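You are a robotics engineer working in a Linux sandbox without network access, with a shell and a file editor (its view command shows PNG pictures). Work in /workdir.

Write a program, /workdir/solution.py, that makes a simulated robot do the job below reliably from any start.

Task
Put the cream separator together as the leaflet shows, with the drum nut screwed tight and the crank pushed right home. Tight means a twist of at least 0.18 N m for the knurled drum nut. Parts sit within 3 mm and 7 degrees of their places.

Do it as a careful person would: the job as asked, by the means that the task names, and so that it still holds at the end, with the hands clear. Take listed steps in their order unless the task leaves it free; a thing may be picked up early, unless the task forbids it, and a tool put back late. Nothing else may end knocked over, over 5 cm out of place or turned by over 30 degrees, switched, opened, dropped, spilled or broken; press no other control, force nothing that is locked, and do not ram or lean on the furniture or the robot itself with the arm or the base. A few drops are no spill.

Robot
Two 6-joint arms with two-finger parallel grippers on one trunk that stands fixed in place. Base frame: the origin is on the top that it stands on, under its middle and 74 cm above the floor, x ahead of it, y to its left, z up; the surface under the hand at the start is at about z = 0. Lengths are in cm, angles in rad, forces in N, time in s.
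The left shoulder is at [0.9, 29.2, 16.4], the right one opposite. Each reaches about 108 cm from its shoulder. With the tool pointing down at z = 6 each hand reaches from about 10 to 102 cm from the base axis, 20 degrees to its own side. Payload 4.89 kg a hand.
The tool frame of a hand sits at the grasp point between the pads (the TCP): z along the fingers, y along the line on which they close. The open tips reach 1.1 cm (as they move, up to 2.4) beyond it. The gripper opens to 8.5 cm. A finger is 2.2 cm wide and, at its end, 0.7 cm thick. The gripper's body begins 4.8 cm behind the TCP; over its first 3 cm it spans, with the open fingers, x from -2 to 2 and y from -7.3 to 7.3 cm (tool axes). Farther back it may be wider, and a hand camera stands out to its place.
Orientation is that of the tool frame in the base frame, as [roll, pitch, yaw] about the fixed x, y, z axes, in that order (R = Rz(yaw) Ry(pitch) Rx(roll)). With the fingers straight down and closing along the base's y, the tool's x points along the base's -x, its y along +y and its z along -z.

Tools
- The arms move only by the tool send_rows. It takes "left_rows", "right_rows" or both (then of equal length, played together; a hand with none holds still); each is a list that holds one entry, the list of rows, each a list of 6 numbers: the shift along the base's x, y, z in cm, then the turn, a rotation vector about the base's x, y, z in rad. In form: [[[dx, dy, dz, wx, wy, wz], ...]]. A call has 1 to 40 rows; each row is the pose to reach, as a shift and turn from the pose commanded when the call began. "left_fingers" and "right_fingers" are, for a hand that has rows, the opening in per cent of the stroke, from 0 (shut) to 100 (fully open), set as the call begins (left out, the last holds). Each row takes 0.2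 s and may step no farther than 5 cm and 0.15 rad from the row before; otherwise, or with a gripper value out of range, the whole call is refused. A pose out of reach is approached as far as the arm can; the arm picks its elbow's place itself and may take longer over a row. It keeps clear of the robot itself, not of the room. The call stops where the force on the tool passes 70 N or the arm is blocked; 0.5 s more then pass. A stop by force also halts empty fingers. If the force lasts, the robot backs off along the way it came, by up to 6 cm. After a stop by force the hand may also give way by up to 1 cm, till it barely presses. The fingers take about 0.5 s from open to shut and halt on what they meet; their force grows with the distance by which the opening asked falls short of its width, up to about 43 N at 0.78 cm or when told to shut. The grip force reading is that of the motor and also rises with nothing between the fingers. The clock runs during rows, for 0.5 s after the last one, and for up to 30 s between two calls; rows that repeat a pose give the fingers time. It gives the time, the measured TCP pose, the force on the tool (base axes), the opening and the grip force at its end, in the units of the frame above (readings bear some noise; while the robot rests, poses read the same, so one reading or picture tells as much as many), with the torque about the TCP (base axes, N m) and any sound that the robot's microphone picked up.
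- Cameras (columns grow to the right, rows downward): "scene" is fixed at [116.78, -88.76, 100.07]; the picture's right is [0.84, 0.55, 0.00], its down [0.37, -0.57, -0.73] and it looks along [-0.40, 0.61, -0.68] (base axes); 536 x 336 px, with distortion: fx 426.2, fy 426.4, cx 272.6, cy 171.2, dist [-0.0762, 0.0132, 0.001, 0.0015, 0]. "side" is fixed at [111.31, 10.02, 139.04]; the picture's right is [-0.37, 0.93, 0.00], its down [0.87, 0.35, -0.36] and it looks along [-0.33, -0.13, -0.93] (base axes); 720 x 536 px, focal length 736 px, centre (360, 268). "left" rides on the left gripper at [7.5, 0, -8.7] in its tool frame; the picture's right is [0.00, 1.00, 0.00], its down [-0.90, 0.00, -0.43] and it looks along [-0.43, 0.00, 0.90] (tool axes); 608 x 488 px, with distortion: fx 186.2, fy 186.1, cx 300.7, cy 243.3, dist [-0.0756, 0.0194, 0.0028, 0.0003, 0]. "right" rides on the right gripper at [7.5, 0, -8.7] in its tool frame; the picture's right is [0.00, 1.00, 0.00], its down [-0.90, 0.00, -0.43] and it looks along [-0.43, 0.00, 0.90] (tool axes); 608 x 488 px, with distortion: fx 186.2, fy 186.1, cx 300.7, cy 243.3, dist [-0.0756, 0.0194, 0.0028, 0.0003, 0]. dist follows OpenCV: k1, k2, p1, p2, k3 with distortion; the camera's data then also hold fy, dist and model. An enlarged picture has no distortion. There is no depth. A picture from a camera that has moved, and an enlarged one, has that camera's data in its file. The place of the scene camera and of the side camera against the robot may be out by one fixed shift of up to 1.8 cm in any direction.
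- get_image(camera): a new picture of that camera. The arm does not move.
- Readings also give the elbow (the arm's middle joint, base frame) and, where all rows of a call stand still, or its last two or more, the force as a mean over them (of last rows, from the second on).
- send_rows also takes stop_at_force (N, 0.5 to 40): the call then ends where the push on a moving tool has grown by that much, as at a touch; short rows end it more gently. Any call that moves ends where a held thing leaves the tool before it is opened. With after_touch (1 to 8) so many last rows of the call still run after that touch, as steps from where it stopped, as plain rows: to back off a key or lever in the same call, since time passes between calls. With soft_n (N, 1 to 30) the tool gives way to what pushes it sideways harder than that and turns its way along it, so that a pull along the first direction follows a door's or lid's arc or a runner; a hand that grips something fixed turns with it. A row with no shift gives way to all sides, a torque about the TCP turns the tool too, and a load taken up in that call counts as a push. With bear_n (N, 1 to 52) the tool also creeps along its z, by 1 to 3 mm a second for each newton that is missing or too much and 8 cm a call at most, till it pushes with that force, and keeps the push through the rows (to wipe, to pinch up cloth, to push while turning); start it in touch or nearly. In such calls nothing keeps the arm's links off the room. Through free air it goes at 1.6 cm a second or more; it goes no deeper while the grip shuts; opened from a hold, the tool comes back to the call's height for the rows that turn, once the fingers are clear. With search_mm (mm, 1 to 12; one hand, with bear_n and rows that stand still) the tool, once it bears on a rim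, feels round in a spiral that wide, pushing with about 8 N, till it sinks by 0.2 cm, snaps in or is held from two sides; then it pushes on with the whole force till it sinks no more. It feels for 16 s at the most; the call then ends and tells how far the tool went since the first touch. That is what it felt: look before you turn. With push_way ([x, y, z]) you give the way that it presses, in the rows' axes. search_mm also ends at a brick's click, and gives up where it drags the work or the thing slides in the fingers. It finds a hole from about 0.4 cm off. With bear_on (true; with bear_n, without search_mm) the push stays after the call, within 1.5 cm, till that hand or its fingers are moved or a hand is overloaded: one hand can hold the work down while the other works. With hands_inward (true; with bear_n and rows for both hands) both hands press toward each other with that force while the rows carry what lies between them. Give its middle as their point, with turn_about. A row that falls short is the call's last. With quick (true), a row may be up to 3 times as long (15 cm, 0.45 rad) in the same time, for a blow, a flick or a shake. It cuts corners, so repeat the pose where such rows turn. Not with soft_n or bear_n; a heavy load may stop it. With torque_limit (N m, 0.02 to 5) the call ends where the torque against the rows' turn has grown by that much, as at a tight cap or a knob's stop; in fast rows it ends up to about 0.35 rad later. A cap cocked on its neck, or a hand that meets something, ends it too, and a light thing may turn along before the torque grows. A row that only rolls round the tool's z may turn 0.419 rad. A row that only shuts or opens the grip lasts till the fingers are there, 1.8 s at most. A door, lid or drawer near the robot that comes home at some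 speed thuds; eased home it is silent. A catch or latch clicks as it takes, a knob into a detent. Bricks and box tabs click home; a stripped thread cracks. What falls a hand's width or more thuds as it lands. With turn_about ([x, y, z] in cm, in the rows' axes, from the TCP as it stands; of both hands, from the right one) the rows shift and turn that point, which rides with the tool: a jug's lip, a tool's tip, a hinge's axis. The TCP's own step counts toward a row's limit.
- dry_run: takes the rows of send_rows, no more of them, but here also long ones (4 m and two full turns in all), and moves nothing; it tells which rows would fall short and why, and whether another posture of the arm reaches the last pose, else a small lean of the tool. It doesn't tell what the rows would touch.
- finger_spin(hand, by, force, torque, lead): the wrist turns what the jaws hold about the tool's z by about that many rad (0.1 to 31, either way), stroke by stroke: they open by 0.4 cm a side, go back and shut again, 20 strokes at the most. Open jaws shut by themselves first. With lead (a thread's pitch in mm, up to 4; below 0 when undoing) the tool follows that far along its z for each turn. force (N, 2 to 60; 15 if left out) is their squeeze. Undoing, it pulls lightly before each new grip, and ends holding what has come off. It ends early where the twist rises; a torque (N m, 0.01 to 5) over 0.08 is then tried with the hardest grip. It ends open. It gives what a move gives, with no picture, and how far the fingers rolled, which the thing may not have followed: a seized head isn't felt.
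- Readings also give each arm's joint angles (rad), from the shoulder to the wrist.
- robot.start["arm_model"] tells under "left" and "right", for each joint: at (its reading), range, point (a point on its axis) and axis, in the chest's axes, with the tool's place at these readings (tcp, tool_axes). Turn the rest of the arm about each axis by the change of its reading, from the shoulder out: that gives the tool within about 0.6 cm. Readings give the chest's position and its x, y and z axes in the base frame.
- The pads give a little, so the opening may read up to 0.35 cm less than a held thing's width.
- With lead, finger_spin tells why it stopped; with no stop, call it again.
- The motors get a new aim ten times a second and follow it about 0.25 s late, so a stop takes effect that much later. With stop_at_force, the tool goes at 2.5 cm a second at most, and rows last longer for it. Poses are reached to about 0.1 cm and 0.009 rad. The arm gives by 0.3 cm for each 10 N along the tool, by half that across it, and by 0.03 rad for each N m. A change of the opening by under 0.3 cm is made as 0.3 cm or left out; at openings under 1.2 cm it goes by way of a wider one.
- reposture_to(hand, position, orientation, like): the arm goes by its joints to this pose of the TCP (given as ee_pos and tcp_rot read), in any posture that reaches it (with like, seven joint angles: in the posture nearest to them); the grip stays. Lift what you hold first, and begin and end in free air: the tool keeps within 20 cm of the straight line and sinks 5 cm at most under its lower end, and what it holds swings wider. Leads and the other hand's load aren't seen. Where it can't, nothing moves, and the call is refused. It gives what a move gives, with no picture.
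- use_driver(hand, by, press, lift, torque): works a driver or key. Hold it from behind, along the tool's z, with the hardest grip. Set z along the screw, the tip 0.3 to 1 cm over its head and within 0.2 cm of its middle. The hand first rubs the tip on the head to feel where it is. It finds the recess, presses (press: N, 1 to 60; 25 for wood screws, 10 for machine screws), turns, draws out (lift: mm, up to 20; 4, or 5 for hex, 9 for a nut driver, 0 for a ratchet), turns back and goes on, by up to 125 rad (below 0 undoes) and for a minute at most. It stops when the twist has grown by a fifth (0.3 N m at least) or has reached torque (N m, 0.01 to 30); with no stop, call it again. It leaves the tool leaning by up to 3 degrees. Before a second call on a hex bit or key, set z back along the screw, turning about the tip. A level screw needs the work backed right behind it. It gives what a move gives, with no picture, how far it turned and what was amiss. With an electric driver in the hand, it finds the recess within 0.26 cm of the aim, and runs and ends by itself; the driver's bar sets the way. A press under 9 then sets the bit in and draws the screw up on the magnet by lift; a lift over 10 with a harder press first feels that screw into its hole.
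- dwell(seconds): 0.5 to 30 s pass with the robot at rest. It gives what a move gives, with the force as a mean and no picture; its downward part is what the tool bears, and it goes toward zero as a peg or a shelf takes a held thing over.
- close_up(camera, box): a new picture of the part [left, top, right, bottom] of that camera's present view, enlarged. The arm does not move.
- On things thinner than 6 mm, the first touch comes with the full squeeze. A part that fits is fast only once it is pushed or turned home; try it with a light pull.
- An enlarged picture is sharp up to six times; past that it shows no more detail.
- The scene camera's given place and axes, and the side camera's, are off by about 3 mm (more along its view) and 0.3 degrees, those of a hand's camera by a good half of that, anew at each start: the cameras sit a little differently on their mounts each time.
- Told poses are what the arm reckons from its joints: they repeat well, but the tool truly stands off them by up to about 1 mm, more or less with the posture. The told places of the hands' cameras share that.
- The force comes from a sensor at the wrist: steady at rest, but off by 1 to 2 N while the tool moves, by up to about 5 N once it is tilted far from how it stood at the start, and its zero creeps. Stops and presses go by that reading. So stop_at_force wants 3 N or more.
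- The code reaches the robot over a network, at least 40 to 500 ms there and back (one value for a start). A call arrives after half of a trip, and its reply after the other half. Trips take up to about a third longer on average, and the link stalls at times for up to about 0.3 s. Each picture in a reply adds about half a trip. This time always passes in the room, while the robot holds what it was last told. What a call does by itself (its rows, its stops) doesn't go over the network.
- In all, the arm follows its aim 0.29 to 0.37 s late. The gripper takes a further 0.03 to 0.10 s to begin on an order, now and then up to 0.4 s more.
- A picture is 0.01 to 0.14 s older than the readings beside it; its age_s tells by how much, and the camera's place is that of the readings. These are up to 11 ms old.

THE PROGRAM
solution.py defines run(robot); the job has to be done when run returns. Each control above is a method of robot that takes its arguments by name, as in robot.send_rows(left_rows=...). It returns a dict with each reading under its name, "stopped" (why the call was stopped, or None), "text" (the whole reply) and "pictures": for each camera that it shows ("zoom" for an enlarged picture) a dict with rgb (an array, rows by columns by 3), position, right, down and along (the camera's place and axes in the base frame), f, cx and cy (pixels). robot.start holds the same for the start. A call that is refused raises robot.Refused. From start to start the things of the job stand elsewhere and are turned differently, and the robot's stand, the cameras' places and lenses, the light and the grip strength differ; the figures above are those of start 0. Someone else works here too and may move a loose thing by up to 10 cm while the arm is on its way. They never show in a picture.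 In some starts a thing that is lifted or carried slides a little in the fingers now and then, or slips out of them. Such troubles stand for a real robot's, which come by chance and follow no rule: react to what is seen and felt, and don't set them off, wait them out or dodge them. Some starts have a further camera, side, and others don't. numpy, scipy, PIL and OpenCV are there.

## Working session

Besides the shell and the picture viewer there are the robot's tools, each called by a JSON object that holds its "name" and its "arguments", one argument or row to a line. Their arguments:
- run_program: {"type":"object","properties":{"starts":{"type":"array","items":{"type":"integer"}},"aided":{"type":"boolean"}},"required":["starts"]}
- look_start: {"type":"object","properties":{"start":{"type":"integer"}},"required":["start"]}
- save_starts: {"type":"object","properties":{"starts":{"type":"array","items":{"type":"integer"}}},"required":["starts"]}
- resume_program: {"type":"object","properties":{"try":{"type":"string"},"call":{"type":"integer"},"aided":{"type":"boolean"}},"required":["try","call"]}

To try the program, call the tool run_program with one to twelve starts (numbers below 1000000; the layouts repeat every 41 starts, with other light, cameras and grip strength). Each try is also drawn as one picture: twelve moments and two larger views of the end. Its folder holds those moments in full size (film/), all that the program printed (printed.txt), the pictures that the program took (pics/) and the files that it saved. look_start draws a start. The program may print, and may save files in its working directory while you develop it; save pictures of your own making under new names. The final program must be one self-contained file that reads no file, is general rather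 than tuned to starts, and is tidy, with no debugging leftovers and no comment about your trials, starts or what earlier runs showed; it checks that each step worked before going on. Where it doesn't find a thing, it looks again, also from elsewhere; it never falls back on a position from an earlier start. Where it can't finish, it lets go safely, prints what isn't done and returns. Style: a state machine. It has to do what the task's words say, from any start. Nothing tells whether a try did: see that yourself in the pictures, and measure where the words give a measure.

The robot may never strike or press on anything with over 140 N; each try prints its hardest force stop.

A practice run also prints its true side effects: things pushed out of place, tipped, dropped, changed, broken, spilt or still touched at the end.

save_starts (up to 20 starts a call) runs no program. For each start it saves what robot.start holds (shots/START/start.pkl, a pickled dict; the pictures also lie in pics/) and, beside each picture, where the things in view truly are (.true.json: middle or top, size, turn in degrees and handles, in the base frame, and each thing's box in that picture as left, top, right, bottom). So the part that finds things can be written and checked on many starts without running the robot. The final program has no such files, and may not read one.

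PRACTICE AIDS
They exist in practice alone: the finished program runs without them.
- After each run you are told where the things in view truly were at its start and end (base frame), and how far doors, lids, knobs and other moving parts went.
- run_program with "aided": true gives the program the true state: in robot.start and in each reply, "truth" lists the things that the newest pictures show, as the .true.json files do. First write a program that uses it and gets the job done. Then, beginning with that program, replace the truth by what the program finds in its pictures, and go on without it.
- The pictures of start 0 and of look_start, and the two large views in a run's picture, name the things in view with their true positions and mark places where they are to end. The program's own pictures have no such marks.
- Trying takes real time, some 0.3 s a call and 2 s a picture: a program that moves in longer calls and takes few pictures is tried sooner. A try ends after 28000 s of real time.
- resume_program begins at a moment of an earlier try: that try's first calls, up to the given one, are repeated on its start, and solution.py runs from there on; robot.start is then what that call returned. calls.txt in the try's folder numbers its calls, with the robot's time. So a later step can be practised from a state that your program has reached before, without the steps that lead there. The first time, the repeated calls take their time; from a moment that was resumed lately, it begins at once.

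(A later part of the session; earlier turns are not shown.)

```bash
cd /workdir/dev; cat g_plan.py
```

```text
# ---------------------------------------------------------------- planning

STEEPEST = np.radians(76)  # the tool's greatest lean from the vertical


class Space:
    """The room that the things and the other arm leave to a hand."""

    def __init__(self, hand, other_arm, other_joints, things):
        self.hand, self.arm = hand, hand.arm
        self.slabs = [thing for thing in things if thing.part in (tray, mat)]
        clouds = [thing.points[thing.shape.points[:, 2] > 1] if thing in self.slabs else thing.points
                  for thing in things if thing.part is not leaflet]
        solid = np.vstack([*clouds, -100 * Z])
        paper = np.vstack([*[thing.points[::3] for thing in things if thing.part is leaflet], -100 * Z])
        self.points = np.vstack([solid, paper])
        self.tree, self.solid, self.paper = cKDTree(self.points), cKDTree(solid), cKDTree(paper)
        self.other, self.other_radii = other_arm.links(other_joints)
        hand_points = other_arm.chain(other_joints)[2](gripper(8.5).points[::100])
        self.other = np.vstack([self.other, hand_points])
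        self.other_radii = np.r_[self.other_radii, np.ones(len(hand_points))]

    def floor(self, points, margin=0.3):
        return floor_under(points, self.slabs, margin)

    def headroom(self, points):
        """How far the lowest of these points is over what lies under it."""
        low = points[points[:, 2] < points[:, 2].min() + 1]
        return float((low[:, 2] - self.floor(low)).min())

    def gripper_room(self, tool, opening):
        """The least distance from the gripper to a thing, up to 1."""
        shape = gripper(opening)
        near = tool.inv()(self.points[self.tree.query_ball_point(tool(shape.middle), shape.radius + 1)])
        near = near[((near > shape.hull.min(axis=0) - 1) & (near < shape.hull.max(axis=0) + 1)).all(axis=1)]
        return float(shape.distance(Pose(), near).min(initial=1.0))

    def room(self, points):
        """The least distance from these points to a thing, the bench or the other arm, up to 3."""
        things = self.tree.query(points, distance_upper_bound=3)[0].min()
        arm = (np.linalg.norm(points[::12, None] - self.other, axis=2) - self.other_radii).min() - 3
        return min(things, self.headroom(points), arm, 3.0)

    def arm_room(self, joints):
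        """The least room round the arm's links, and how far the upper arm, if it stands steep, brushes the leaflet aside."""
        middles, radii = self.arm.links(joints)
        other = (np.linalg.norm(middles[:, None] - self.other, axis=2) - self.other_radii).min(axis=1) - 3
        paper, steep = self.paper.query(middles)[0] - 0.5, (radii >= 5) & (joints[1] < 0.6)
        clear = np.where(steep, np.inf, paper - 2.5 * (radii >= 5))
        room = np.min([self.solid.query(middles)[0], other, middles[:, 2] - 0.8, clear], axis=0)
        return float((room - radii).min()), float(np.max(radii - paper, initial=0, where=steep))

    def posture(self, tool, shifts, sweep=0.0):
        """The joints for a pose that the arm can take and leave by these shifts, and what the posture costs; or None."""
        joints = self.arm.solve(tool)
        if joints is None or joints[5] + sweep > self.arm.high[5] - 0.1:
            return None
        shifted = [self.arm.solve(tool.shifted(shift), joints) for shift in shifts]
        if any(other is None for other in shifted):
            return None
        rooms, brushes = zip(*[self.arm_room(other) for other in [joints, *shifted]])
        spare = np.minimum(joints - self.arm.low, self.arm.high - joints).min()
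        stretch = crowding(joints[2] - 0.35, 0.5) + crowding(abs(np.sin(joints[4])) - 0.3, 0.3)
        cost = crowding(min(rooms), 4) + 1.2 * max(brushes) + crowding(spare, 0.5) + stretch
        return (joints, cost) if min(rooms) > 1.0 and max(brushes) < 7 else None


def crowding(room, wanted):
    """What it costs to have less room than wanted."""
    return 3 * np.maximum(1 - room / wanted, 0) ** 2


def lean_of(tool):
    return np.pi - tool.tilt


class Plan:
    """A pose for a hand's tool and what it costs, with the joints for it, the grip and the thing's pose in the tool."""

    def __init__(self, cost, hand, tool, joints, grip=None, hold=None):
        self.cost, self.hand, self.tool, self.joints, self.grip, self.hold = cost, hand, tool, joints, grip, hold


def plan_release(space, grip, hold, poses, back, joints, sweep=0.0, good=0.0):
    """The best of these poses in which to let a held thing go. It comes to them from back (a vector) away."""
    tools = [pose @ hold.inv() for pose in poses]
    start, best = space.arm.chain(joints)[2], None
    tools.sort(key=lambda tool: np.linalg.norm(rotvec_of(tool.R @ start.R.T)))
    for tool in tools:
        if lean_of(tool) > STEEPEST or space.headroom(tool(gripper(grip.open).hull)) < 0.05:
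            continue
        posture = space.posture(tool, [back + 2 * Z, 5 * grip.way_out(tool)], sweep)
        if posture is None:
            continue
        cost = posture[1] + 0.08 * np.abs(posture[0] - joints).sum() + 0.3 * lean_of(tool)
        if best and cost >= best.cost:
            continue
        shifts = [0.3 * unit(back), 0.35 * back, 0.7 * back, back, 3 * grip.way_out(tool)]
        room = min(space.gripper_room(tool.shifted(shift), grip.open) for shift in shifts)
        body = gripper(grip.open).points[::5]
        cost += crowding(room, 0.5) + crowding(space.room(tool(body[body[:, 2] < -4.5])), 2)
        if room > 0.08 and (best is None or cost < best.cost):
            best = Plan(cost, space.hand, tool, posture[0], grip, hold)
            if cost < good:
                break
    return best


def plan_seating(space, grip, hold, step, machine, joints, good=0.0):
    """How to bring a held part to its place on the machine (a pose). One that is to be turned is held end on."""
    if step.sweep and hold.axis[2] > -0.99:
        return None
    drop = step.drop + grip.drop
    seat = machine @ step.seat.shifted(step.way * drop)
    poses = [seat @ Pose(R=turn(Z * yaw)) for yaw in np.arange(0, FULL - 0.01, step.part.period or np.pi / 8)]
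    return plan_release(space, grip, hold, poses, machine.R @ step.way * (step.travel - drop), joints, step.sweep, good)


def plan_push(space, point, way, back):
    """How to push with the side of the shut fingers, just under a point, against the level direction way, from back away."""
    tips, plans = gripper(0.0).points[gripper(0.0).points[:, 2] > tip_reach(0.0) - 0.01], []
    for lean, aside, roll in itertools.product((0.08, 0.15, 0.3, 0.6, 0.9), (0, 0.6, -0.6, 1.2, -1.2), (1, -1)):
        tool = Pose(R=turn(Z * (heading(way) + aside)) @ turn(Y * lean) @ DOWN @ np.diag([roll, roll, 1]))
        depth = tool(tips) @ way
        tool = tool.shifted(point - Z * (0.9 if aside else 0.65) - tool(tips)[depth < depth.min() + 0.05].mean(axis=0))
        posture = space.posture(tool, [way * back, way * back + 2 * Z])
        if posture and space.gripper_room(tool.shifted(way * 0.5), 0.0) > 0.5:
            moves = 0.1 * np.abs(posture[0] - space.hand.joints).sum()
            plans.append(Plan(posture[1] + 3 * lean + 3 * abs(aside) + moves, space.hand, tool, posture[0]))
    return min(plans, key=lambda plan: plan.cost, default=None)


def plan_pour(space, hold, spots):
    """Where to roll a held thing over about the tool's axis, as low over one of these spots as can be; or None."""
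    body, plans = gripper(6.0).points[::7], []
    body = np.vstack([body @ turn(Z * angle) for angle in np.arange(12) * FULL / 12])
    for (spot, cost), yaw in itertools.product(spots, np.arange(12) * FULL / 12):
        R = turn(Z * yaw) @ hold.R.T
        tool = Pose(spot + Z * (1.2 - (body @ R[2]).min()), R)
        posture = space.room(tool(body)) > 0.3 and space.posture(tool, [4 * Z])
        if posture:
            plans.append(Plan(cost + posture[1], space.hand, tool, posture[0]))
    return min(plans, key=lambda plan: plan.cost, default=None)


def plan_drag(space, thing, bench, shunned):
    """How to set the shut fingers on a thing, and the level direction in which it has most room; or None.

    Directions like a shunned one count for less.
    """
    points, inward = thing.points, unit(np.r_[bench.mean(axis=0) - thing.middle[:2], 0])

    def freedom(way):
        room = sum(space.tree.query(points[::3] + way * d, distance_upper_bound=2)[0].clip(0, 2).min() for d in (1, 2.5, 4))
        return room + way @ inward - 2 * sum(way @ other > 0.7 for other in shunned)

    way = max((level(angle) for angle in np.arange(12) * FULL / 12), key=freedom)
    aim, plans = thing.middle + 0.3 * thing.shape.radius * way, []
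    for point in sorted(points[::max(len(points) // 60, 1)], key=lambda point: np.linalg.norm((point - aim)[:2])):
        top = points[np.linalg.norm((points - point)[:, :2], axis=1) < 1.0, 2].max()
        for yaw in np.arange(-3, 5) * np.pi / 4:
            tool = pointing_down(np.r_[point[:2], top + tip_reach(0.0)], yaw)
            own = gripper(0.0).distance(tool.shifted(Z * 0.6), points).min()
            posture = own > 0.2 and space.gripper_room(tool, 0.0) > 0.3 and space.posture(tool, [4 * Z, 4 * way])
            if posture:
                room = min(space.gripper_room(tool.shifted(way * d), 0.0) for d in (0, 2, 4))
                plans.append(Plan(posture[1] + crowding(room, 1) + 0.1 * abs(yaw), space.hand, tool, posture[0]))
        if plans:
            return min(plans, key=lambda plan: plan.cost), way
    return None


def free_spots(space, thing, bench):
    """A few flat places with room for this thing, each with its cost. bench gives two corners of the bench's top."""
    reach = min(thing.shape.radius, 4)
    spots = np.stack(np.meshgrid(*[np.arange(low + reach + 2, high - reach - 2, 1.5) for low, high in bench.T], [0.0]), -1).reshape(-1, 3)
    spots[:, 2] = space.floor(spots, reach)
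    room = cKDTree(space.points[:, :2]).query(spots[:, :2])[0] - reach
    usable = (room > 0.8) & (spots[:, 2] == space.floor(spots, -reach))
    overhead, brink = space.tree.query(spots + 18 * Z)[0], np.abs(spots[:, None, :2] - bench).min(axis=(1, 2))
    costs = (0.02 * np.linalg.norm(spots - thing.middle, axis=1) + 0.5 * (crowding(room, 7) + crowding(overhead, 22))
             + crowding(brink, 14) + crowding(spots[:, 0] - bench[0, 0], 25))
    chosen = []
    for i in np.flatnonzero(usable)[np.argsort(costs[usable])]:
        if len(chosen) < 8 and all(np.linalg.norm(spots[i] - other) > 9 for other, _ in chosen):
            chosen.append((spots[i], costs[i]))
    return chosen


def grasps(thing, grips):
    """The poses of the tool that may take a thing as it lies, each with its cost and grip."""
    pose = thing.pose
    if thing.part.period == 0 and pose.tilt > 0.05:
        pose = pose @ Pose(R=turn(Z * heading(np.cross(pose.R.T @ Z, Z))))
    for grip in grips:
        for cost, local in grip.holds:
            tool = pose @ local
            if lean_of(tool) < STEEPEST - 0.08 and abs(tool.R[2, 1]) < 0.45:
                yield cost + lean_of(tool) ** 2 + 2 * abs(tool.R[2, 1]), tool, grip


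def plan_grasp(space, thing, tool, grip):
    """The plan to take a thing with the tool at this pose, or None if there is no room for it."""
    out = grip.way_out(tool)
    if min(space.headroom(tool(gripper(w).hull)) for w in (grip.open, grip.width)) < 0.04:
        return None
    if min(gripper(grip.open).distance(tool.shifted(out * d), thing.points).min() for d in (0, 1, 2.5)) < 0.03:
        return None
    room = min(space.gripper_room(tool.shifted(shift), grip.open) for shift in (0 * out, 2 * out, 4 * out, 2.5 * Z))
    posture = space.posture(tool, [6 * Z, 6 * out]) if room > 0.12 else None
    if posture is None:
        return None
    cost = crowding(room, 1.0) + posture[1] + 0.05 * abs(posture[0][5] - space.hand.joints[5])
    return Plan(cost, space.hand, tool, posture[0], grip, tool.inv() @ thing.pose)


class Handling:
    """A search for a cheap chain of grasps and set-downs that brings a part to its place on the machine.

    Each branch is a generator that yields what it expects the whole chain to cost before it does more work; the
    branch that expects least goes on.
    """

    DETOUR = 8.0  # what a set-down and a new grasp cost
    FAIR = 1.5  # a set-down or a later grasp that costs less than this is followed up at once

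    def __init__(self, spaces, step, machine, axes, spots):
        self.spaces, self.step, self.part, self.machine, self.spots = spaces, step, step.part, machine, spots
        self.queue, self.order, self.visited, self.seatings, self.places = [], itertools.count(), set(), {}, {}
        self.chain, self.cost = None, np.inf
        self.rests = [*self.part.rests, *([] if self.part.at_rest(axes) else [axes])]  # it may be moved as it lies
        self.followed = [0] * len(self.rests)  # set-downs that led nowhere so far make more of their kind wait
        self.aside = None  # some way to put the part down

    def advance(self, branch):
        expected = next(branch, None)
        if expected is not None:
            heapq.heappush(self.queue, (expected, next(self.order), branch))

    def solve(self):
        """The first plan of the chain, or None."""
        for _ in range(150000):
            if self.queue and not self.chain:
                self.advance(heapq.heappop(self.queue)[2])
        return self.chain and self.chain[0]

    def key(self, label, pose):
        return (label, *np.round(np.r_[pose.p, pose.axis, pose.R[:, 0] * bool(self.part.period)], 2))

    def seating(self, space, grip, hold):
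        """What it costs to bring the part to its place, held like this."""
        key = self.key(space, hold)
        if key not in self.seatings:
            plan = plan_seating(space, grip, hold, self.step, self.machine, space.hand.joints, good=0.5)
            self.seatings[key] = plan.cost if plan else np.inf
        return self.seatings[key]

    def onward(self, lying, spaces, limit):
        """The least that it costs, up to limit, to take the part as it lies and bring it straight to its place.

        The grasp is tried in each of spaces; with none, it only has to clear the ground.
        """
        for cost, tool, grip in sorted(grasps(lying, self.part.grips), key=lambda grasp: grasp[0]):
            if cost < limit and tool(gripper(grip.open).hull)[:, 2].min() > lying.bottom:
                for space in self.spaces:
                    total = cost + self.seating(space, grip, tool.inv() @ lying.pose)
                    if total < limit and space in spaces:
                        plan = plan_grasp(space, lying, tool, grip)
                        total += max(plan.cost - self.FAIR, 0) if plan else np.inf
                    limit = min(limit, total)
        return limit

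    def outlooks(self):
        """For each of the part's rests, the least that it costs to go on from there."""
        least = [self.onward(Thing(self.part, resting(self.part.shape, R)), (), 2 * self.DETOUR) for R in self.rests]
        return np.minimum(least, min(least) + self.DETOUR)

    def take(self, space, thing, grips, cost=0.0, chain=(), shunned=()):
        """Adds the ways to take a thing with one hand. Those like a shunned pose of the tool cost more."""
        for more, tool, grip in grasps(thing, grips):
            more += 1.5 * sum(np.trace(tool.R @ other.R.T) > 2.75 for other in shunned)
            self.advance(self.grasp(space, thing, tool, grip, cost + more, chain))

    def grasp(self, space, thing, tool, grip, cost, chain):
        yield cost
        hold = tool.inv() @ thing.pose
        seating = self.seating(space, grip, hold)
        ahead = seating if seating < np.inf else self.DETOUR + min(self.outlooks)
        yield cost + ahead
        plan = self.key(space, hold) not in self.visited and plan_grasp(space, thing, tool, grip)
        if plan:
            cost, chain = cost + plan.cost - self.FAIR * bool(chain), (*chain, plan)
            yield cost + ahead - 0.25
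            if seating < np.inf:
                self.chain, self.cost = chain, cost + seating
            else:
                self.put(space, grip, plan.hold, cost, chain)

    def put(self, space, grip, hold, cost=0.0, chain=()):
        """Adds the ways to put the held part down in one of its rests. It may topple the last of the way."""
        if self.key(space, hold) in self.visited:
            return
        self.visited.add(self.key(space, hold))
        for rank, rest in enumerate(self.rests):
            if not self.part.period:
                rest = rest @ turn(Z * (heading(-rest[2]) - heading(hold.R[2])))
            fingers, rights = rest @ hold.R[2], self.part.rights * (rest[2, 2] > 0.99)
            lean = np.arccos(np.clip(-fingers[2], -1, 1))
            for topple in {max(lean - limit, 0) for limit in np.radians([58, 70]) if lean - limit <= rights}:
                R = turn(unit(np.cross(fingers, -Z)) * topple) @ rest
                for (spot, more), yaw in itertools.product(self.spots, np.arange(12) * FULL / 12):
                    more += self.DETOUR + 3 * topple + 5 * max(lean - topple - 1.02, 0)
                    held, lying = (resting(self.part.shape, turn(Z * yaw) @ axes, gap) for axes, gap in ((R, 0.15), (rest, 0)))
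                    held, lying = (pose.shifted(spot - pose(self.part.shape.middle) * [1, 1, 0]) for pose in (held, lying))
                    self.advance(self.release(space, grip, hold, rank, held, lying, cost + more, chain))

    def release(self, space, grip, hold, rank, held, lying, cost, chain):
        yield cost + self.outlooks[rank]
        place = self.key(rank, lying)
        if place not in self.places:
            thing = Thing(self.part, lying)
            clear = space.tree.query(thing.points[::3], distance_upper_bound=1)[0].min() > 0.8
            self.places[place] = self.onward(thing, self.spaces, min(self.outlooks) + self.DETOUR) if clear else None
        ahead, charged = self.places[place], -1
        if ahead is None:
            return
        while charged < self.followed[rank] and place not in self.visited:
            charged = self.followed[rank]
            yield cost + ahead + 0.5 * charged
        joints = chain[-1].joints if chain else space.hand.joints
        plan = place not in self.visited and plan_release(space, grip, hold, [held], 3 * Z, joints)
        if plan:
            cost, self.aside = cost + plan.cost - self.FAIR, self.aside or plan
            yield cost + ahead + 0.5 * charged
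            if place not in self.visited:
                self.visited.add(place)
                self.followed[rank] += 1
                for taker in self.spaces:
                    self.take(taker, Thing(self.part, lying), self.part.grips, cost + 0.5 * (taker is not space), (*chain, plan))


def plan_route(space, goal, opening, joints=None):
    """Legs that take the hand, and what it holds, up, across and down to goal by the lowest clear way; or None.

    Where no straight way across is clear, it goes round.
    """
    hand, arm = space.hand, space.arm
    joints = arm.solve(goal, joints)
    if joints is None or space.arm_room(joints)[0] < 0.5:
        return None
    allowed = max(space.arm_room(end)[1] for end in (hand.joints, joints)) + 0.5
    body = gripper(max(opening, hand.opening)).points[::7]
    if hand.held:
        body = np.vstack([body, hand.hold(hand.held.shape.points[::3])])

    def corners(pose, seed):
        for rise in (0, 2, 4.5, 8, 12, 17, 23, 30):
            corner = pose.shifted(Z * rise)
            seed = arm.solve(corner, seed)
            if seed is None or (rise and space.arm_room(seed)[0] < 0):
                return
            if space.room(corner(body)) > 0.5:
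                yield rise, corner, seed

    def across(first, last):
        (_, a, from_joints), (_, b, to_joints) = first, last
        count = int(max(np.linalg.norm(b.p - a.p) / 2, np.abs(to_joints - from_joints).max() / 0.15)) + 2
        between = np.linspace(from_joints, to_joints, count + 1)[1:-1]
        poses = [arm.chain(joints)[2] for joints in between]
        for i in sorted(range(len(poses)), key=lambda i: (i % 4, abs(i - count / 2))):
            from_ends = min(np.linalg.norm(poses[i].p - end.p) + 8 * np.linalg.norm(rotvec_of(poses[i].R @ end.R.T))
                            for end in (a, b))
            room, brush = space.arm_room(between[i])
            if space.room(poses[i](body)) < min(0.4 + 0.3 * from_ends, 2) or room < 0.3 or brush > allowed:
                return None
        return [*poses, b]

    def detours(pairs):
        chance = np.random.default_rng(0)
        for spread in np.linspace(0.1, 0.6, 400 if pairs else 0):
            first, last = pairs[chance.integers(len(pairs))]
            via = first[2] + chance.uniform(0.2, 0.8) * (last[2] - first[2]) + chance.normal(0, spread, 6) * [1, 1, 1, 1, 0.5, 0.5]
            pose = arm.chain(via)[2]
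            if lean_of(pose) < STEEPEST and arm.solve(pose, via) is not None and space.room(pose(body)) > 2.5:
                yield first, (0, pose, via), last

    pairs = sorted(itertools.product(corners(hand.pose, hand.joints), corners(goal, joints)), key=lambda pair: pair[0][0] + pair[1][0])
    for stops in itertools.chain(pairs, detours(pairs)):
        paths = list(itertools.takewhile(bool, itertools.starmap(across, zip(stops, stops[1:]))))
        if len(paths) == len(stops) - 1:
            return [stops[0][1]] * (stops[0][0] > 0) + paths + [goal] * (stops[-1][0] > 0)
    return None
```

```bash
cd /workdir/dev; cat e_hand.py d_arm.py
```

```text
class Hand:
    """One arm with its gripper and camera."""

    def __init__(self, link, side):
        self.link, self.side = link, side
        start = link.robot.start
        self.arm = Arm(start, side)
        picture = start["pictures"][side]
        self.lens = float(picture["f"]), np.array([picture["cx"], picture["cy"]]), np.array(picture["rgb"].shape[1::-1])
        self.mount = self.pose.inv() @ View(picture).camera
        self.correction = Pose()  # of the camera's place on its mount
        self.held = None  # the thing in the fingers
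        self.hold = Pose()  # its pose in the tool's frame
        self.slipped = False  # whether the robot has felt it leave the fingers

    def reading(self, name):
        return np.array(self.link.last[f"{self.side}_{name}"], float)

    @property
    def pose(self):
        return Pose(self.reading("ee_pos"), Rotation.from_euler("xyz", self.reading("tcp_rot")).as_matrix())

    @property
    def joints(self):
        return self.reading("joint angles")[Arm.JOINTS]

    @property
    def opening(self):
        return float(self.reading("gripper_width"))

    @property
    def force(self):
        return self.reading("mean force" if f"{self.side}_mean force" in self.link.last else "contact_force")

    @property
    def camera(self):
        return self.pose @ self.mount @ self.correction

    @property
    def blinds(self):
        """What of this arm may hide things from a camera."""
        return [(gripper(self.opening), self.pose), (Balls(*self.arm.links(self.joints)), Pose())]

    @property
    def load(self):
        """The pose of the held thing."""
        return self.pose @ self.hold

    def play(self, poses, opening=None, **options):
        """Sends poses as rows. Gives why the hand stopped early, or None."""
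        if opening is not None:
            options[f"{self.side}_fingers"] = float(np.clip(opening / 8.5 * 100, 0, 100))
        start = self.pose
        while poses:
            rows = []
            for pose in poses[:40]:
                w = rotvec_of(pose.R @ start.R.T)
                if rows and np.linalg.norm(w) > 2.9:
                    break
                rows.append([float(v) for v in np.r_[pose.p - start.p, w]])
            stopped = self.link.call("send_rows", **{f"{self.side}_rows": [rows]}, **options)["stopped"]
            if stopped:
                self.slipped |= "left the tool" in stopped
                return stopped
            poses, start = poses[len(rows):], poses[len(rows) - 1]
        return None

    def move(self, *legs, step=4.0, opening=None, **options):
        """Goes through legs, each a pose or a list of poses, easing off at the end of each."""
        poses, here = [], self.pose
        for leg in legs:
            poses += eased([here] + (leg if isinstance(leg, list) else [leg]), step)
            here = poses[-1]
        return self.play(poses + [here], opening, **options)

    def creep(self, goal, way, marks=(), force=4.0):
        """Goes to goal against the direction way till the tool meets something; slowly at the end and at marks."""
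        left = float((self.pose.p - goal.p) @ way)
        poses = eased([self.pose, goal.shifted(way * left)], 0.6)
        while left > 0:
            slow = min(abs(left - mark) for mark in (0, *marks))
            left = max(left - np.clip(slow - 0.35, 0.1, 0.45), 0)
            poses.append(goal.shifted(way * left))
        return self.play(poses + [goal], stop_at_force=force)

    def bear(self, way, force, rows=5, **options):
        """Presses along way with this force."""
        return self.play([self.pose] * rows, bear_n=force, push_way=[float(v) for v in way], **options)

    def fingers(self, opening):
        return self.play([self.pose] * 3, opening)

    def look(self, points, margin=1.0):
        """An enlarged picture that takes in these points."""
        f, centre, size = self.lens
        q = self.camera.inv()(np.atleast_2d(points))
        depth = np.maximum(q[:, 2:], 3.0)
        pixels, pad = centre + f * q[:, :2] / depth, f * margin / depth
        low, high = np.clip((pixels - pad).min(axis=0), 0, size), np.clip((pixels + pad).max(axis=0), 0, size)
        half = size / 2 * np.clip(((high - low) / size).max(), 1 / 6, 1)
        middle = np.clip((low + high) / 2, half, size - half)
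        box = [int(round(v)) for v in np.r_[middle - half, middle + half]]
        view = View(self.link.call("close_up", camera=self.side, box=box)["pictures"]["zoom"], self.correction)
        view.blinds = self.blinds[:1]
        return view


class Onlooker:
    """The fixed scene camera. Its told place is off, so each picture is lined up on the machine."""

    def __init__(self, link):
        self.link, self.whole = link, View(link.robot.start["pictures"]["scene"])
        self.error = None  # by how much things seem shifted

    def look(self, point, machine, blinds, others=()):
        """A list of one enlarged picture round a point near the machine, or of none if it can't be lined up."""
        half = self.whole.size / 12
        middle = np.clip(self.whole.project(point + (0 if self.error is None else self.error)), half, self.whole.size - half)
        box = [int(round(v)) for v in np.r_[middle - half, middle + half]]
        view = View(self.link.call("close_up", camera="scene", box=box)["pictures"]["zoom"])
        told, steps = view.camera, np.arange(-2.8, 2.9, 0.4)

        def line_up(error, free, blurs):
            view.camera, view.blinds = told.shifted(-error), blinds
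            fit = fit_shape(machine.shape, machine.pose, [view], np.r_[free, 0, 0, 0], others, blurs, told.R)
            return fit.support * (fit.count > 60), error + fit.pose.p - machine.pose.p

        errors = [self.error]
        if self.error is None:
            errors = [told.R @ (a, b, 0) for a in steps for b in steps]
            errors = sorted(errors, key=lambda error: -line_up(error, (0, 0, 0), (0.15,))[0])[:6]
        support, error = max((line_up(error, (0.2, 0.2, 0.3), (0.15, 0.08, 0.04)) for error in errors), key=lambda fit: fit[0])
        if support < 0.25:
            return []
        view.camera, self.error = told.shifted(-error), error
        return [view]


def pointing_down(position, yaw=0.0):
    return Pose(position, turn(Z * yaw) @ DOWN)


def eased(path, step, turn_step=0.13):
    """Poses for rows along a path, with short rows at both ends."""
    lengths = [max(np.linalg.norm(b.p - a.p) / step, np.linalg.norm(rotvec_of(b.R @ a.R.T)) / turn_step, 1e-6)
               for a, b in zip(path, path[1:])]
    marks = np.r_[0, np.cumsum(lengths)]
    for count in range(1, 400):
        speeds = np.minimum(np.minimum(np.arange(count) + 1, count - np.arange(count)) * 0.34, 1)
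        if speeds.sum() >= marks[-1]:
            break
    poses = []
    for mark in np.cumsum(speeds) / speeds.sum() * marks[-1]:
        i = min(np.searchsorted(marks, mark), len(lengths)) - 1
        poses.append(path[i].toward(path[i + 1], (mark - marks[i]) / lengths[i]))
    return poses


class Link:
    """The connection to the robot; keeps the newest readings."""

    def __init__(self, robot):
        self.robot, self.last = robot, robot.start

    def call(self, control, **arguments):
        reply = getattr(self.robot, control)(**arguments)
        self.last = reply if "left_ee_pos" in reply else {**self.last, **reply}
        return reply

# -------------------------------------------------------------------- arms

class Arm:
    """An arm's kinematics, from the model that the robot gives."""

    JOINTS = [0, 1, 3, 4, 5, 6]

    def __init__(self, start, side):
        model = start["arm_model"][side]
        chest = Pose(start["chest position"], np.transpose(start["chest axes"]))
        self.home = np.array(model["at"])[self.JOINTS]
        self.low, self.high = np.array(model["range"])[self.JOINTS].T
        self.points = chest(np.array(model["point"])[self.JOINTS])
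        self.axes = unit(np.array(model["axis"])[self.JOINTS]) @ chest.R.T
        axes = Rotation.from_matrix(np.transpose(model["tool_axes"])).as_matrix()
        self.tool = chest @ Pose(model["tcp"], axes)

    def chain(self, joints):
        """The joints' points and axes, and the tool's pose."""
        R, shift, points, axes = np.eye(3), np.zeros(3), [], []
        for point, axis, angle in zip(self.points, self.axes, joints - self.home):
            points.append(R @ point + shift)
            axes.append(R @ axis)
            R = R @ turn(axis * angle)
            shift = points[-1] - R @ point
        return np.array(points), np.array(axes), Pose(shift, R) @ self.tool

    def solve(self, goal, seed=None):
        """Joint angles for a pose of the tool, with the elbow up, or None."""
        if seed is None:
            upright_goal = Pose(goal.p - 24 * goal.axis - 24 * Z, swing(goal.axis, -Z) @ goal.R)
            seed = self.home.copy()
            swung = heading(upright_goal.p - self.points[0]) - heading(self.tool.p - self.points[0])
            seed[0] += swung * self.axes[0, 2]
            seed[5] += (upright_goal.yaw - self.tool.yaw - swung) * self.axes[5, 2]
        joints = np.array(seed, float)
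        for _ in range(25):
            points, axes, tool = self.chain(joints)
            error = np.r_[(goal.p - tool.p) / 30, cv2.Rodrigues(goal.R @ tool.R.T)[0].ravel()]
            if np.abs(error).max() < 1e-3:
                joints[5] = wrap(joints[5])
                inside = (joints > self.low + 0.06).all() and (joints < self.high - 0.06).all()
                sound = joints[2] > 0.35 and np.sin(joints[4]) * np.sign(self.home[4]) > 0.3
                return joints if inside and sound else None
            J = np.c_[np.cross(axes, tool.p - points) / 30, axes].T
            step = np.linalg.solve(J.T @ J + 1e-4 * np.eye(6), J.T @ error)
            joints += step / max(1.0, np.abs(step).max() / 0.5)
        return None

    def links(self, joints):
        """Spheres (middles, radii) that cover the arm from its shoulder to the gripper's body."""
        (base, shoulder, elbow, wrist1, wrist2, flange), _, tool = self.chain(joints)
        side = unit(shoulder - base)
        forearm, wrist3 = elbow - 13.1 * side, flange - 10 * tool.axis
        capsules = [(base, shoulder + 2 * side, 6), (shoulder, elbow, 5), (elbow + side, forearm + 2 * side, 5.5),
                    (forearm, wrist1, 4.2), (wrist1 - 2 * side, wrist2, 4.5), (wrist2, wrist3, 4.5),
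                    (wrist3 - 2 * tool.axis, flange, 4.4)]
        spheres = np.vstack([np.c_[np.linspace(a, b, n), np.full(n, radius)] for a, b, radius in capsules
                             for n in [int(np.linalg.norm(b - a) / 2.5) + 2]])
        return spheres[:, :3], spheres[:, 3]
```

```bash
cd /workdir/dev; cat f_find.py
```

```text
# ----------------------------------------------------------------- finding

CELL = 0.28  # the step of the search over the bench
BINS = 12  # edge directions told apart
LEVELS = (0.0, 0.8, 1.7)  # of the bench, the tray and the pegs' shoulders
FLAT = (tray, mat, pedestal)  # what parts lie on at the start
AROUND = np.array([[-1, -1], [1, 1]])  # the corners of a square
ANY_WAY = (0.4, 0.4, 0.4, 0.15, 0.15, 0.15)  # how far the pose of a loose thing is in doubt


class TopView(View):
    """Pictures taken from one place, joined into one that looks straight down. scale holds at this height."""

    def __init__(self, views, height=0.0, area=None, scale=14.0):
        eye = views[0].eye
        if area is None:
            area = np.vstack([view.on_plane(view.size * [[0, 0], [0, 1], [1, 0], [1, 1]], height)[:, :2] for view in views])
        low, high = np.maximum(area.min(axis=0), eye[:2] - 42), np.minimum(area.max(axis=0), eye[:2] + 42)
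        size = tuple((np.maximum(high - low, 2)[::-1] * scale).astype(int).tolist())
        total, weights = np.zeros(size[::-1] + (3,), np.float32), np.zeros(size[::-1], np.float32)
        for view in views:
            lens = np.array([[view.f, 0, view.centre[0]], [0, view.f, view.centre[1]], [0, 0, 1]])
            warp = lens @ view.camera.R.T @ np.c_[Y / scale, X / scale, np.r_[low, height] - view.eye]
            inner = cv2.distanceTransform(np.pad(view.known[1:-1, 1:-1], 1).astype(np.uint8), cv2.DIST_C, 3)
            weight = cv2.warpPerspective(np.minimum(inner, 30) ** 2, warp, size, flags=cv2.WARP_INVERSE_MAP | cv2.INTER_LINEAR)
            blur = 0.35 * view.scale(np.r_[(low + high) / 2, height]) / scale - 0.5
            total += weight[..., None] * cv2.warpPerspective(
                cv2.GaussianBlur(view.rgb, (0, 0), max(blur, 0.01)), warp, size,
                flags=cv2.WARP_INVERSE_MAP | cv2.INTER_CUBIC, borderMode=cv2.BORDER_REPLICATE)
            weights += weight
        rgb = (total / np.maximum(weights, 1e-6)[..., None]).astype(np.uint8)
        cx, cy = (eye[:2] - low)[::-1] * scale + PIXEL_MIDDLE
        super().__init__(dict(rgb=rgb, position=eye, right=Y, along=-Z, f=scale * (eye[2] - height), cx=cx, cy=cy),
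                         known=weights > 9)
        self.blinds = views[0].blinds

    def evidence(self):
        """For each direction, how clear the nearest edge is (0 to 254); 255 where the picture shows nothing."""
        gx, gy = (cv2.Sobel(self.tone, cv2.CV_32F, *order, scale=1 / 8) for order in ((1, 0), (0, 1)))
        stretch, shear = (gx * gx - gy * gy).sum(2), 2 * (gx * gy).sum(2)
        del gx, gy
        angle, size = 0.5 * np.arctan2(shear, stretch), np.sqrt(np.hypot(stretch, shear))
        rows, columns = np.indices(size.shape, np.float32)
        strength = np.maximum(size - 1.5 * self.grain, 0)
        for side in (-1, 1):
            strength *= size >= cv2.remap(size, columns + side * np.cos(angle), rows + side * np.sin(angle), cv2.INTER_LINEAR)
        clear = strength / (strength + 3 * self.grain)
        maps = np.empty((BINS, *size.shape), np.uint8)
        for k in range(BINS):
            aligned = clear * np.exp(-0.5 * (wrap(angle - k * np.pi / BINS, np.pi) / 0.22) ** 2)
            maps[k] = 254 * cv2.blur(cv2.dilate(aligned, np.ones((5, 5))), (3, 3))
        maps[:, cv2.erode(np.pad(self.known[1:-1, 1:-1], 1).astype(np.uint8), np.ones((9, 9))) == 0] = 255
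        return maps

    def without(self, things):
        """This picture, less what these things cover; for the leaflet that takes in its easel."""
        rest, known = copy.copy(self), self.known.astype(np.uint8)
        for thing in things:
            solids = [thing.pose(piece.place(piece.skin(1.0))) for piece in thing.shape.pieces]
            if thing.part is leaflet:
                solids = [np.vstack([solids[0] * [1, 1, top] + 1.5 * side * Y for top in (0, 1) for side in (-1, 1)])]
            for solid in solids:
                cv2.fillConvexPoly(known, cv2.convexHull(self.project(solid).astype(np.int32)), 0)
        rest.known = known > 0
        rest.__dict__.pop("evidence", None)
        return rest

    def unexplained(self, things):
        """This picture, less the edges of these things; what lies on them still shows."""
        rest = self.without([thing for thing in things if thing.part in (leaflet, tub)])
        marks = np.zeros(rest.evidence.shape, np.uint8)
        for thing in things:
            points, ways = thing.shape.edges(thing.pose, self.eye, 0.25)
            world, ways = thing.pose(points), ways @ thing.pose.R.T
            bins = self.bins(world, ways)
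            for along in (-0.3, 0, 0.3):
                pixels = self.project(world + along * ways)
                inside = self.shows(pixels, 0)
                for other in (-1, 0, 1):
                    marks[((bins[inside] + other) % BINS, *pixels[inside].astype(int).T[::-1])] = 255
        for evidence, mark in zip(rest.evidence, marks):
            evidence |= cv2.dilate(mark, np.ones((9, 9)))
        return rest

    def bins(self, points, ways):
        """The number of each edge's direction in the picture."""
        along = self.project(points + 0.01 * ways) - self.project(points)
        return np.round(np.arctan2(-along[:, 0], along[:, 1]) * BINS / np.pi).astype(int) % BINS

    def scores(self, shape, pose, xs, ys):
        """How well the shape's edges show with it shifted to each x and y; NaN where too much of it is out of view."""
        pose = Pose([xs.mean(), ys.mean(), pose.p[2]], pose.R)
        points, ways = shape.edges(pose, self.eye, max(shape.radius / 14, 0.3))
        keep = np.linspace(0, len(points) - 1, min(len(points), 160 if shape.radius > 15 else 90)).astype(int)
        world = pose(points[keep])
        bins = self.bins(world, ways[keep] @ pose.R.T)
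        gain = self.f / (self.eye[2] - world[:, 2:])
        rows = self.centre[1] + gain * (world[:, :1] + xs - pose.p[0] - self.eye[0])
        columns = self.centre[0] + gain * (world[:, 1:2] + ys - pose.p[1] - self.eye[1])
        rows = np.clip(rows + 0.5, 0, self.size[1] - 1).astype(np.int32) + (bins[:, None] * self.size[1]).astype(np.int32)
        columns = np.clip(columns + 0.5, 0, self.size[0] - 1).astype(np.int32)
        values = self.evidence.take((rows * np.int32(self.size[0]))[:, :, None] + columns[:, None, :])
        blind = (values == 255).sum(axis=0, dtype=np.int32)
        total, count = values.sum(axis=0, dtype=np.int32) - 255 * blind, len(keep) - blind
        return np.where(count > (0.3 if shape.radius > 15 else 0.55) * len(keep), total / 254 / (count + 0.1 * blind + 1e-9), np.nan)


def resting(shape, R, level=0.0):
    """The pose with these axes whose lowest point is at this level."""
    return Pose(Z * (level - (shape.hull @ R[2]).min()), R)


def turns(part, tilts, rolls=(0.0,)):
    """The turns in which to look for a part that is rolled about its axis and tilted by these angles."""
    found = []
    for tilt in tilts:
        lying = abs(np.sin(tilt)) > 0.1
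        period = FULL if lying else 0 if part.core else part.period
        for R in [turn(X * tilt) @ turn(Z * roll) for roll in rolls[:None if lying else 1]]:
            reach = np.linalg.norm(((part.shape.hull - part.shape.middle) @ R.T)[:, :2], axis=1).max()
            count = int(np.clip(period * reach / 0.6, 1, 36))
            found += [turn(Z * period * k / count) @ R for k in range(count)]
    return found


def any_turn(part):
    """Turns that take in every way in which a part may lie."""
    tilts = np.linspace(0, np.pi, 9)[:5 if part in REVERSIBLE else 9]
    return turns(part, tilts, np.arange(0, part.period - 0.01, np.pi / 4) if part.period and not part.core else (0.0,))


def scan(part, views, area, axes, levels):
    """The likeliest poses of a part in an area (two corners), with one of these axes and levels, best first."""
    shape, peaks = part.core or part.shape, []
    xs, ys = (np.arange(low, high, CELL) for low, high in zip(*area))
    tiles = [(i, j) for i in np.array_split(np.arange(len(xs)), len(xs) // 90 + 1)
             for j in np.array_split(np.arange(len(ys)), len(ys) // 90 + 1)]
    for R in axes:
        pose, maps = resting(shape, R, np.mean(levels)), []
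        for view in views:
            maps.append(np.full((len(xs), len(ys)), np.nan, np.float32))
            for i, j in tiles:
                maps[-1][np.ix_(i, j)] = view.scores(shape, pose, xs[i], ys[j])
        middle = pose(shape.middle)
        for level in levels:
            shifted, rise = [], level - np.mean(levels)
            for view, scores in zip(views, maps):
                gain = rise / (view.eye[2] - middle[2] - rise)
                shift = gain * (np.array([xs[0], ys[0]]) + middle[:2] - view.eye[:2]) / CELL
                warp = np.array([[1 + gain, 0, shift[1]], [0, 1 + gain, shift[0]]])
                shifted.append(cv2.warpAffine(scores, warp, scores.shape[::-1], borderValue=np.nan,
                                              flags=cv2.INTER_NEAREST | cv2.WARP_INVERSE_MAP))
            joint = np.nansum(shifted, axis=0) / (np.isfinite(shifted).sum(axis=0) + 0.15).astype(np.float32)
            i, j = np.nonzero((joint >= cv2.dilate(joint, np.ones((7, 7)))) & (joint > 0.15))
            for k in np.argsort(-joint[i, j])[:3 * part.count + 4]:
                peaks.append((joint[i[k], j[k]], pose.shifted([xs[i[k]], ys[j[k]], rise])))
    found = []
    for score, pose in sorted(peaks, key=lambda peak: -peak[0]):
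        if all(np.linalg.norm((pose(shape.middle) - other(shape.middle))[:2]) > 1.2 or (pose.axis @ other.axis) < 0.8
               or (part.period and not part.core and abs(pose.R[:, 0] @ other.R[:, 0]) < 0.8) for other in found):
            found.append(pose)
            if len(found) >= 2 * part.count + 8:
                break
    return found


def colour_fits(part, pose, views):
    """Whether the pictures show the part's colour where it would stand."""
    samples, usual = [], [view.rgb[::8, ::8].max(axis=2)[view.known[::8, ::8]] for view in views]
    for view in views:
        points = pose(part.shape.points[::max(len(part.shape.points) // 250, 1)])
        seen = ~part.shape.hides(pose, points + 0.05 * unit(view.eye - points), view.eye)
        pixels = view.project(points[seen] * 0.9 + 0.1 * pose(part.shape.middle))
        pixels = pixels[view.shows(pixels)]
        if len(pixels):
            samples.append(view.sample(view.rgb, pixels).reshape(-1, 3))
    if not samples:
        return False
    r, g, b = np.vstack(samples).T + 6.0
    red, yellow = np.median((r - g) / r), np.median((g - b) / g)
    plain, shade = red < 0.3 and yellow < 0.36, np.quantile(r, 0.3) / np.median(np.concatenate(usual))
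    return {"plain": plain, "dark": plain and shade < 0.8, "brass": yellow > 0.4, "red": red > 0.3 and red > yellow,
            "any": True}[part.colour]


def stands_out(shape, pose, views):
    """How much less warm in colour (0 to 1) a fixture's outline is than the wooden bench beside it."""
    inner, outer, reach = [], [], np.ones((21, 21))
    for view in views:
        mask = cv2.fillConvexPoly(np.zeros(view.known.shape, np.uint8), cv2.convexHull(view.project(pose(shape.hull)).astype(np.int32)), 1)
        for found, ring in ((inner, mask > cv2.erode(mask, reach)), (outer, mask < cv2.dilate(mask, reach))):
            r, _, b = view.rgb[ring & view.known].T + 6.0
            found += list((r - b) / (r + b))
    return float(np.clip((np.mean(outer) - np.mean(inner)) / 0.25, 0, 1)) if inner and outer else 0.0


def floor_under(points, things, margin):
    """The height of the bench, or of a tray or mat among things, under each point."""
    height = np.zeros(len(points))
    for thing in things:
        if thing.part in (tray, mat):
            slab, local = thing.shape.pieces[0], thing.pose.inv()(points)[:, :2]
            height[((local > slab.low[:2] - margin) & (local < slab.high[:2] + margin)).all(axis=1)] = slab.high[2]
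    return height


class Thing:
    """One thing on the bench."""

    def __init__(self, part, pose, support=1.0):
        self.part, self.shape, self.pose, self.support = part, part.shape, pose, support

    @property
    def middle(self):
        return self.pose(self.shape.middle)

    @property
    def points(self):
        return self.pose(self.shape.points)

    @property
    def bottom(self):
        return float(self.pose(self.shape.hull)[:, 2].min())

    @property
    def top(self):
        return float(self.pose(self.shape.hull)[:, 2].max())

    def sunk(self, known, margin):
        """How deep it would reach into what lies under it."""
        outline = self.pose(self.shape.hull)
        return float((floor_under(outline, known, -margin) - outline[:, 2]).max())

    def footprint(self):
        return set(map(tuple, np.floor(self.points[:, :2] / 0.7).astype(int).tolist()))


def best_turn(part, pose, views):
    """The pose turned about its axis to where the part's edges show best."""
    turned = [pose @ Pose(R=turn(Z * yaw)) for yaw in np.arange(0, part.period, 0.1)]
    return max(turned, key=lambda p: np.nansum([view.scores(part.shape, p, p.p[:1], p.p[1:2]) for view in views]))


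def refine(part, pose, views, free=ANY_WAY):
    """Fits a pose that the scan has found."""
    if part.core:
        pose = best_turn(part, fit_shape(part.core, pose, views, (0.4, 0.4, 0.1, 0, 0, 0), blurs=(0.25, 0.12)).pose, views)
    if part in FIXTURES or part is stand:
        pose, free = Pose(pose.p * [1, 1, 0], pose.R), (0.4, 0.4, 0.03, 0, 0, 0.03)
    fit = fit_shape(part.shape, pose, views, free, blurs=(0.3, 0.15, 0.07))
    return Thing(part, fit.pose, fit.support * (stands_out(part.shape, fit.pose, views) if part in FIXTURES else 1))


def candidates(wanted, views, area, taken, yaws):
    """What in an area may be one of the wanted things (one entry for each), as they are wont to lie."""
    found = []
    for part in dict.fromkeys(wanted):
        axes = [turn(Z * yaw) for yaw in np.radians(yaws)] if part in FIXTURES else turns(part, part.tilts)
        levels = LEVELS[:1 if part in FIXTURES or part is stand else 3 if part in (seal, disc, brass_cone) else 2]
        poses = [pose for pose in scan(part, views, area, axes, levels) if colour_fits(part, pose, views)]
        found += [refine(part, pose, views) for pose in poses[:2 * wanted.count(part) + 3 + len(yaws) // 8]]
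    for holder in [thing.pose(HOLDER) for thing in taken if thing.part is tray and stopper in wanted]:
        if (area[0] < holder[:2]).all() and (holder[:2] < area[1]).all():
            pose = best_turn(stopper, Pose(holder), views)
            found.append(refine(stopper, pose, views, (0.2, 0.2, 0.02, 0.02, 0.02, 0.15)))
    return found


def best_of(things, wanted, taken, support):
    """The best-supported of these things that are wanted and leave room for each other and for those taken."""
    wanted, chosen = list(wanted), []
    covered = [thing.footprint() for thing in taken if thing.part not in FIXTURES]
    for thing in sorted(things, key=lambda thing: -thing.support):
        ground = thing.footprint()
        if (thing.part in wanted and thing.support > support and -0.8 < thing.bottom < 4
                and all(len(ground & other) < 0.45 * min(len(ground), len(other)) for other in covered)):
            wanted.remove(thing.part)
            chosen.append(thing)
            covered += [] if thing.part in FIXTURES else [ground]
    return chosen


def find(wanted, sights, taken=(), rounds=((0.5, ()), (0.33, ()))):
    """Looks for the wanted things in sights (pairs of views and an area), each round in what is still unexplained.

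    A round gives the support that a thing needs and, for fixtures, their headings.
    """
    wanted, found = list(wanted), []
    for support, yaws in rounds:
        known = [thing for thing in [*taken, *found] if thing.part not in FLAT]
        seen = [thing for views, area in sights if wanted
                for thing in candidates(wanted, [view.without(known) for view in views], area, taken, yaws)]
        for thing in best_of(seen, wanted, known, support):
            wanted.remove(thing.part)
            found.append(thing)
    return found


def beside(thing, known):
    """The shapes and poses of the known things that may hide this one."""
    return [(other.shape, other.pose) for other in known if other is not thing and other.part is not leaflet
            and np.linalg.norm(other.middle - thing.middle) < other.shape.radius + thing.shape.radius + 4]


def settle(thing, views, known, blurs=None):
    """Fits a thing that may lie any way. Its support counts for less where the known things hide much of it."""
    views = [view for view in views if view.shows(view.project([thing.middle]), 0)[0]]
    task = thing.shape, thing.pose, views, ANY_WAY, beside(thing, known)
    fit = fit_shape(*task, blurs) if blurs else fit_anew(*task)
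    whole = fit_shape(thing.shape, fit.pose, views, np.zeros(6), (), WIDE[-1:])
    thing.pose, thing.support = fit.pose, fit.support * min(1.3 * fit.count / max(whole.count, 1), 1)
    if thing.part in REVERSIBLE and thing.pose.tilt > np.pi / 2:
        thing.pose = thing.pose.turned(turn(thing.pose.R[:, 0] * np.pi), thing.middle)
    twin = any(other is not thing and np.linalg.norm(other.middle - thing.middle) < 0.4 for other in known if other.part not in FLAT)
    if twin or thing.sunk(known, 1.0) > 0.6 or not colour_fits(thing.part, thing.pose, views):
        thing.support = 0.0
    return thing


def locate(part, sights, area, known):
    """Where in an area a part may be, lying any way up and perhaps on the known things; best first.

    Each of sights is a list of pictures taken from one place.
    """
    reach, frame = part.shape.radius, (2 * part.shape.radius + 3) * AROUND
    tops = [TopView(sight, 0.0, area + frame) for sight in sights]
    found = candidates([part], [top.without([thing for thing in known if thing.part not in FLAT]) for top in tops], area, known, ())
    under = np.vstack([np.c_[area, (0, 0)], *[thing.points for thing in known if thing.part not in (leaflet, tub)]])
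    under = under[((under[:, :2] >= area[0]) & (under[:, :2] <= area[1])).all(axis=1)]
    for levels in np.arange(32).reshape(-1, 4) * 0.85:
        high = under[under[:, 2] >= levels[0], :2]
        if len(high):
            region = np.array([np.maximum(high.min(axis=0) - reach, area[0]), np.minimum(high.max(axis=0) + reach, area[1])])
            tops = [TopView(sight, levels.mean(), region + frame).unexplained(known) for sight in sights]
            for pose in [pose for pose in scan(part, tops, region, any_turn(part), levels) if colour_fits(part, pose, tops)][:8]:
                if part.core:
                    pose = best_turn(part, fit_shape(part.core, pose, tops, ANY_WAY, blurs=(0.3, 0.15)).pose, tops)
                found.append(Thing(part, pose))
    found = [settle(thing, list(itertools.chain(*sights)), known, (0.3, 0.15, 0.07)) for thing in found]
    found.sort(key=lambda thing: -thing.support)
    return [thing for i, thing in enumerate(found) if not any(
        np.linalg.norm(thing.middle - other.middle) < 0.7 and thing.pose.axis @ other.pose.axis > 0.9 for other in found[:i])]
```

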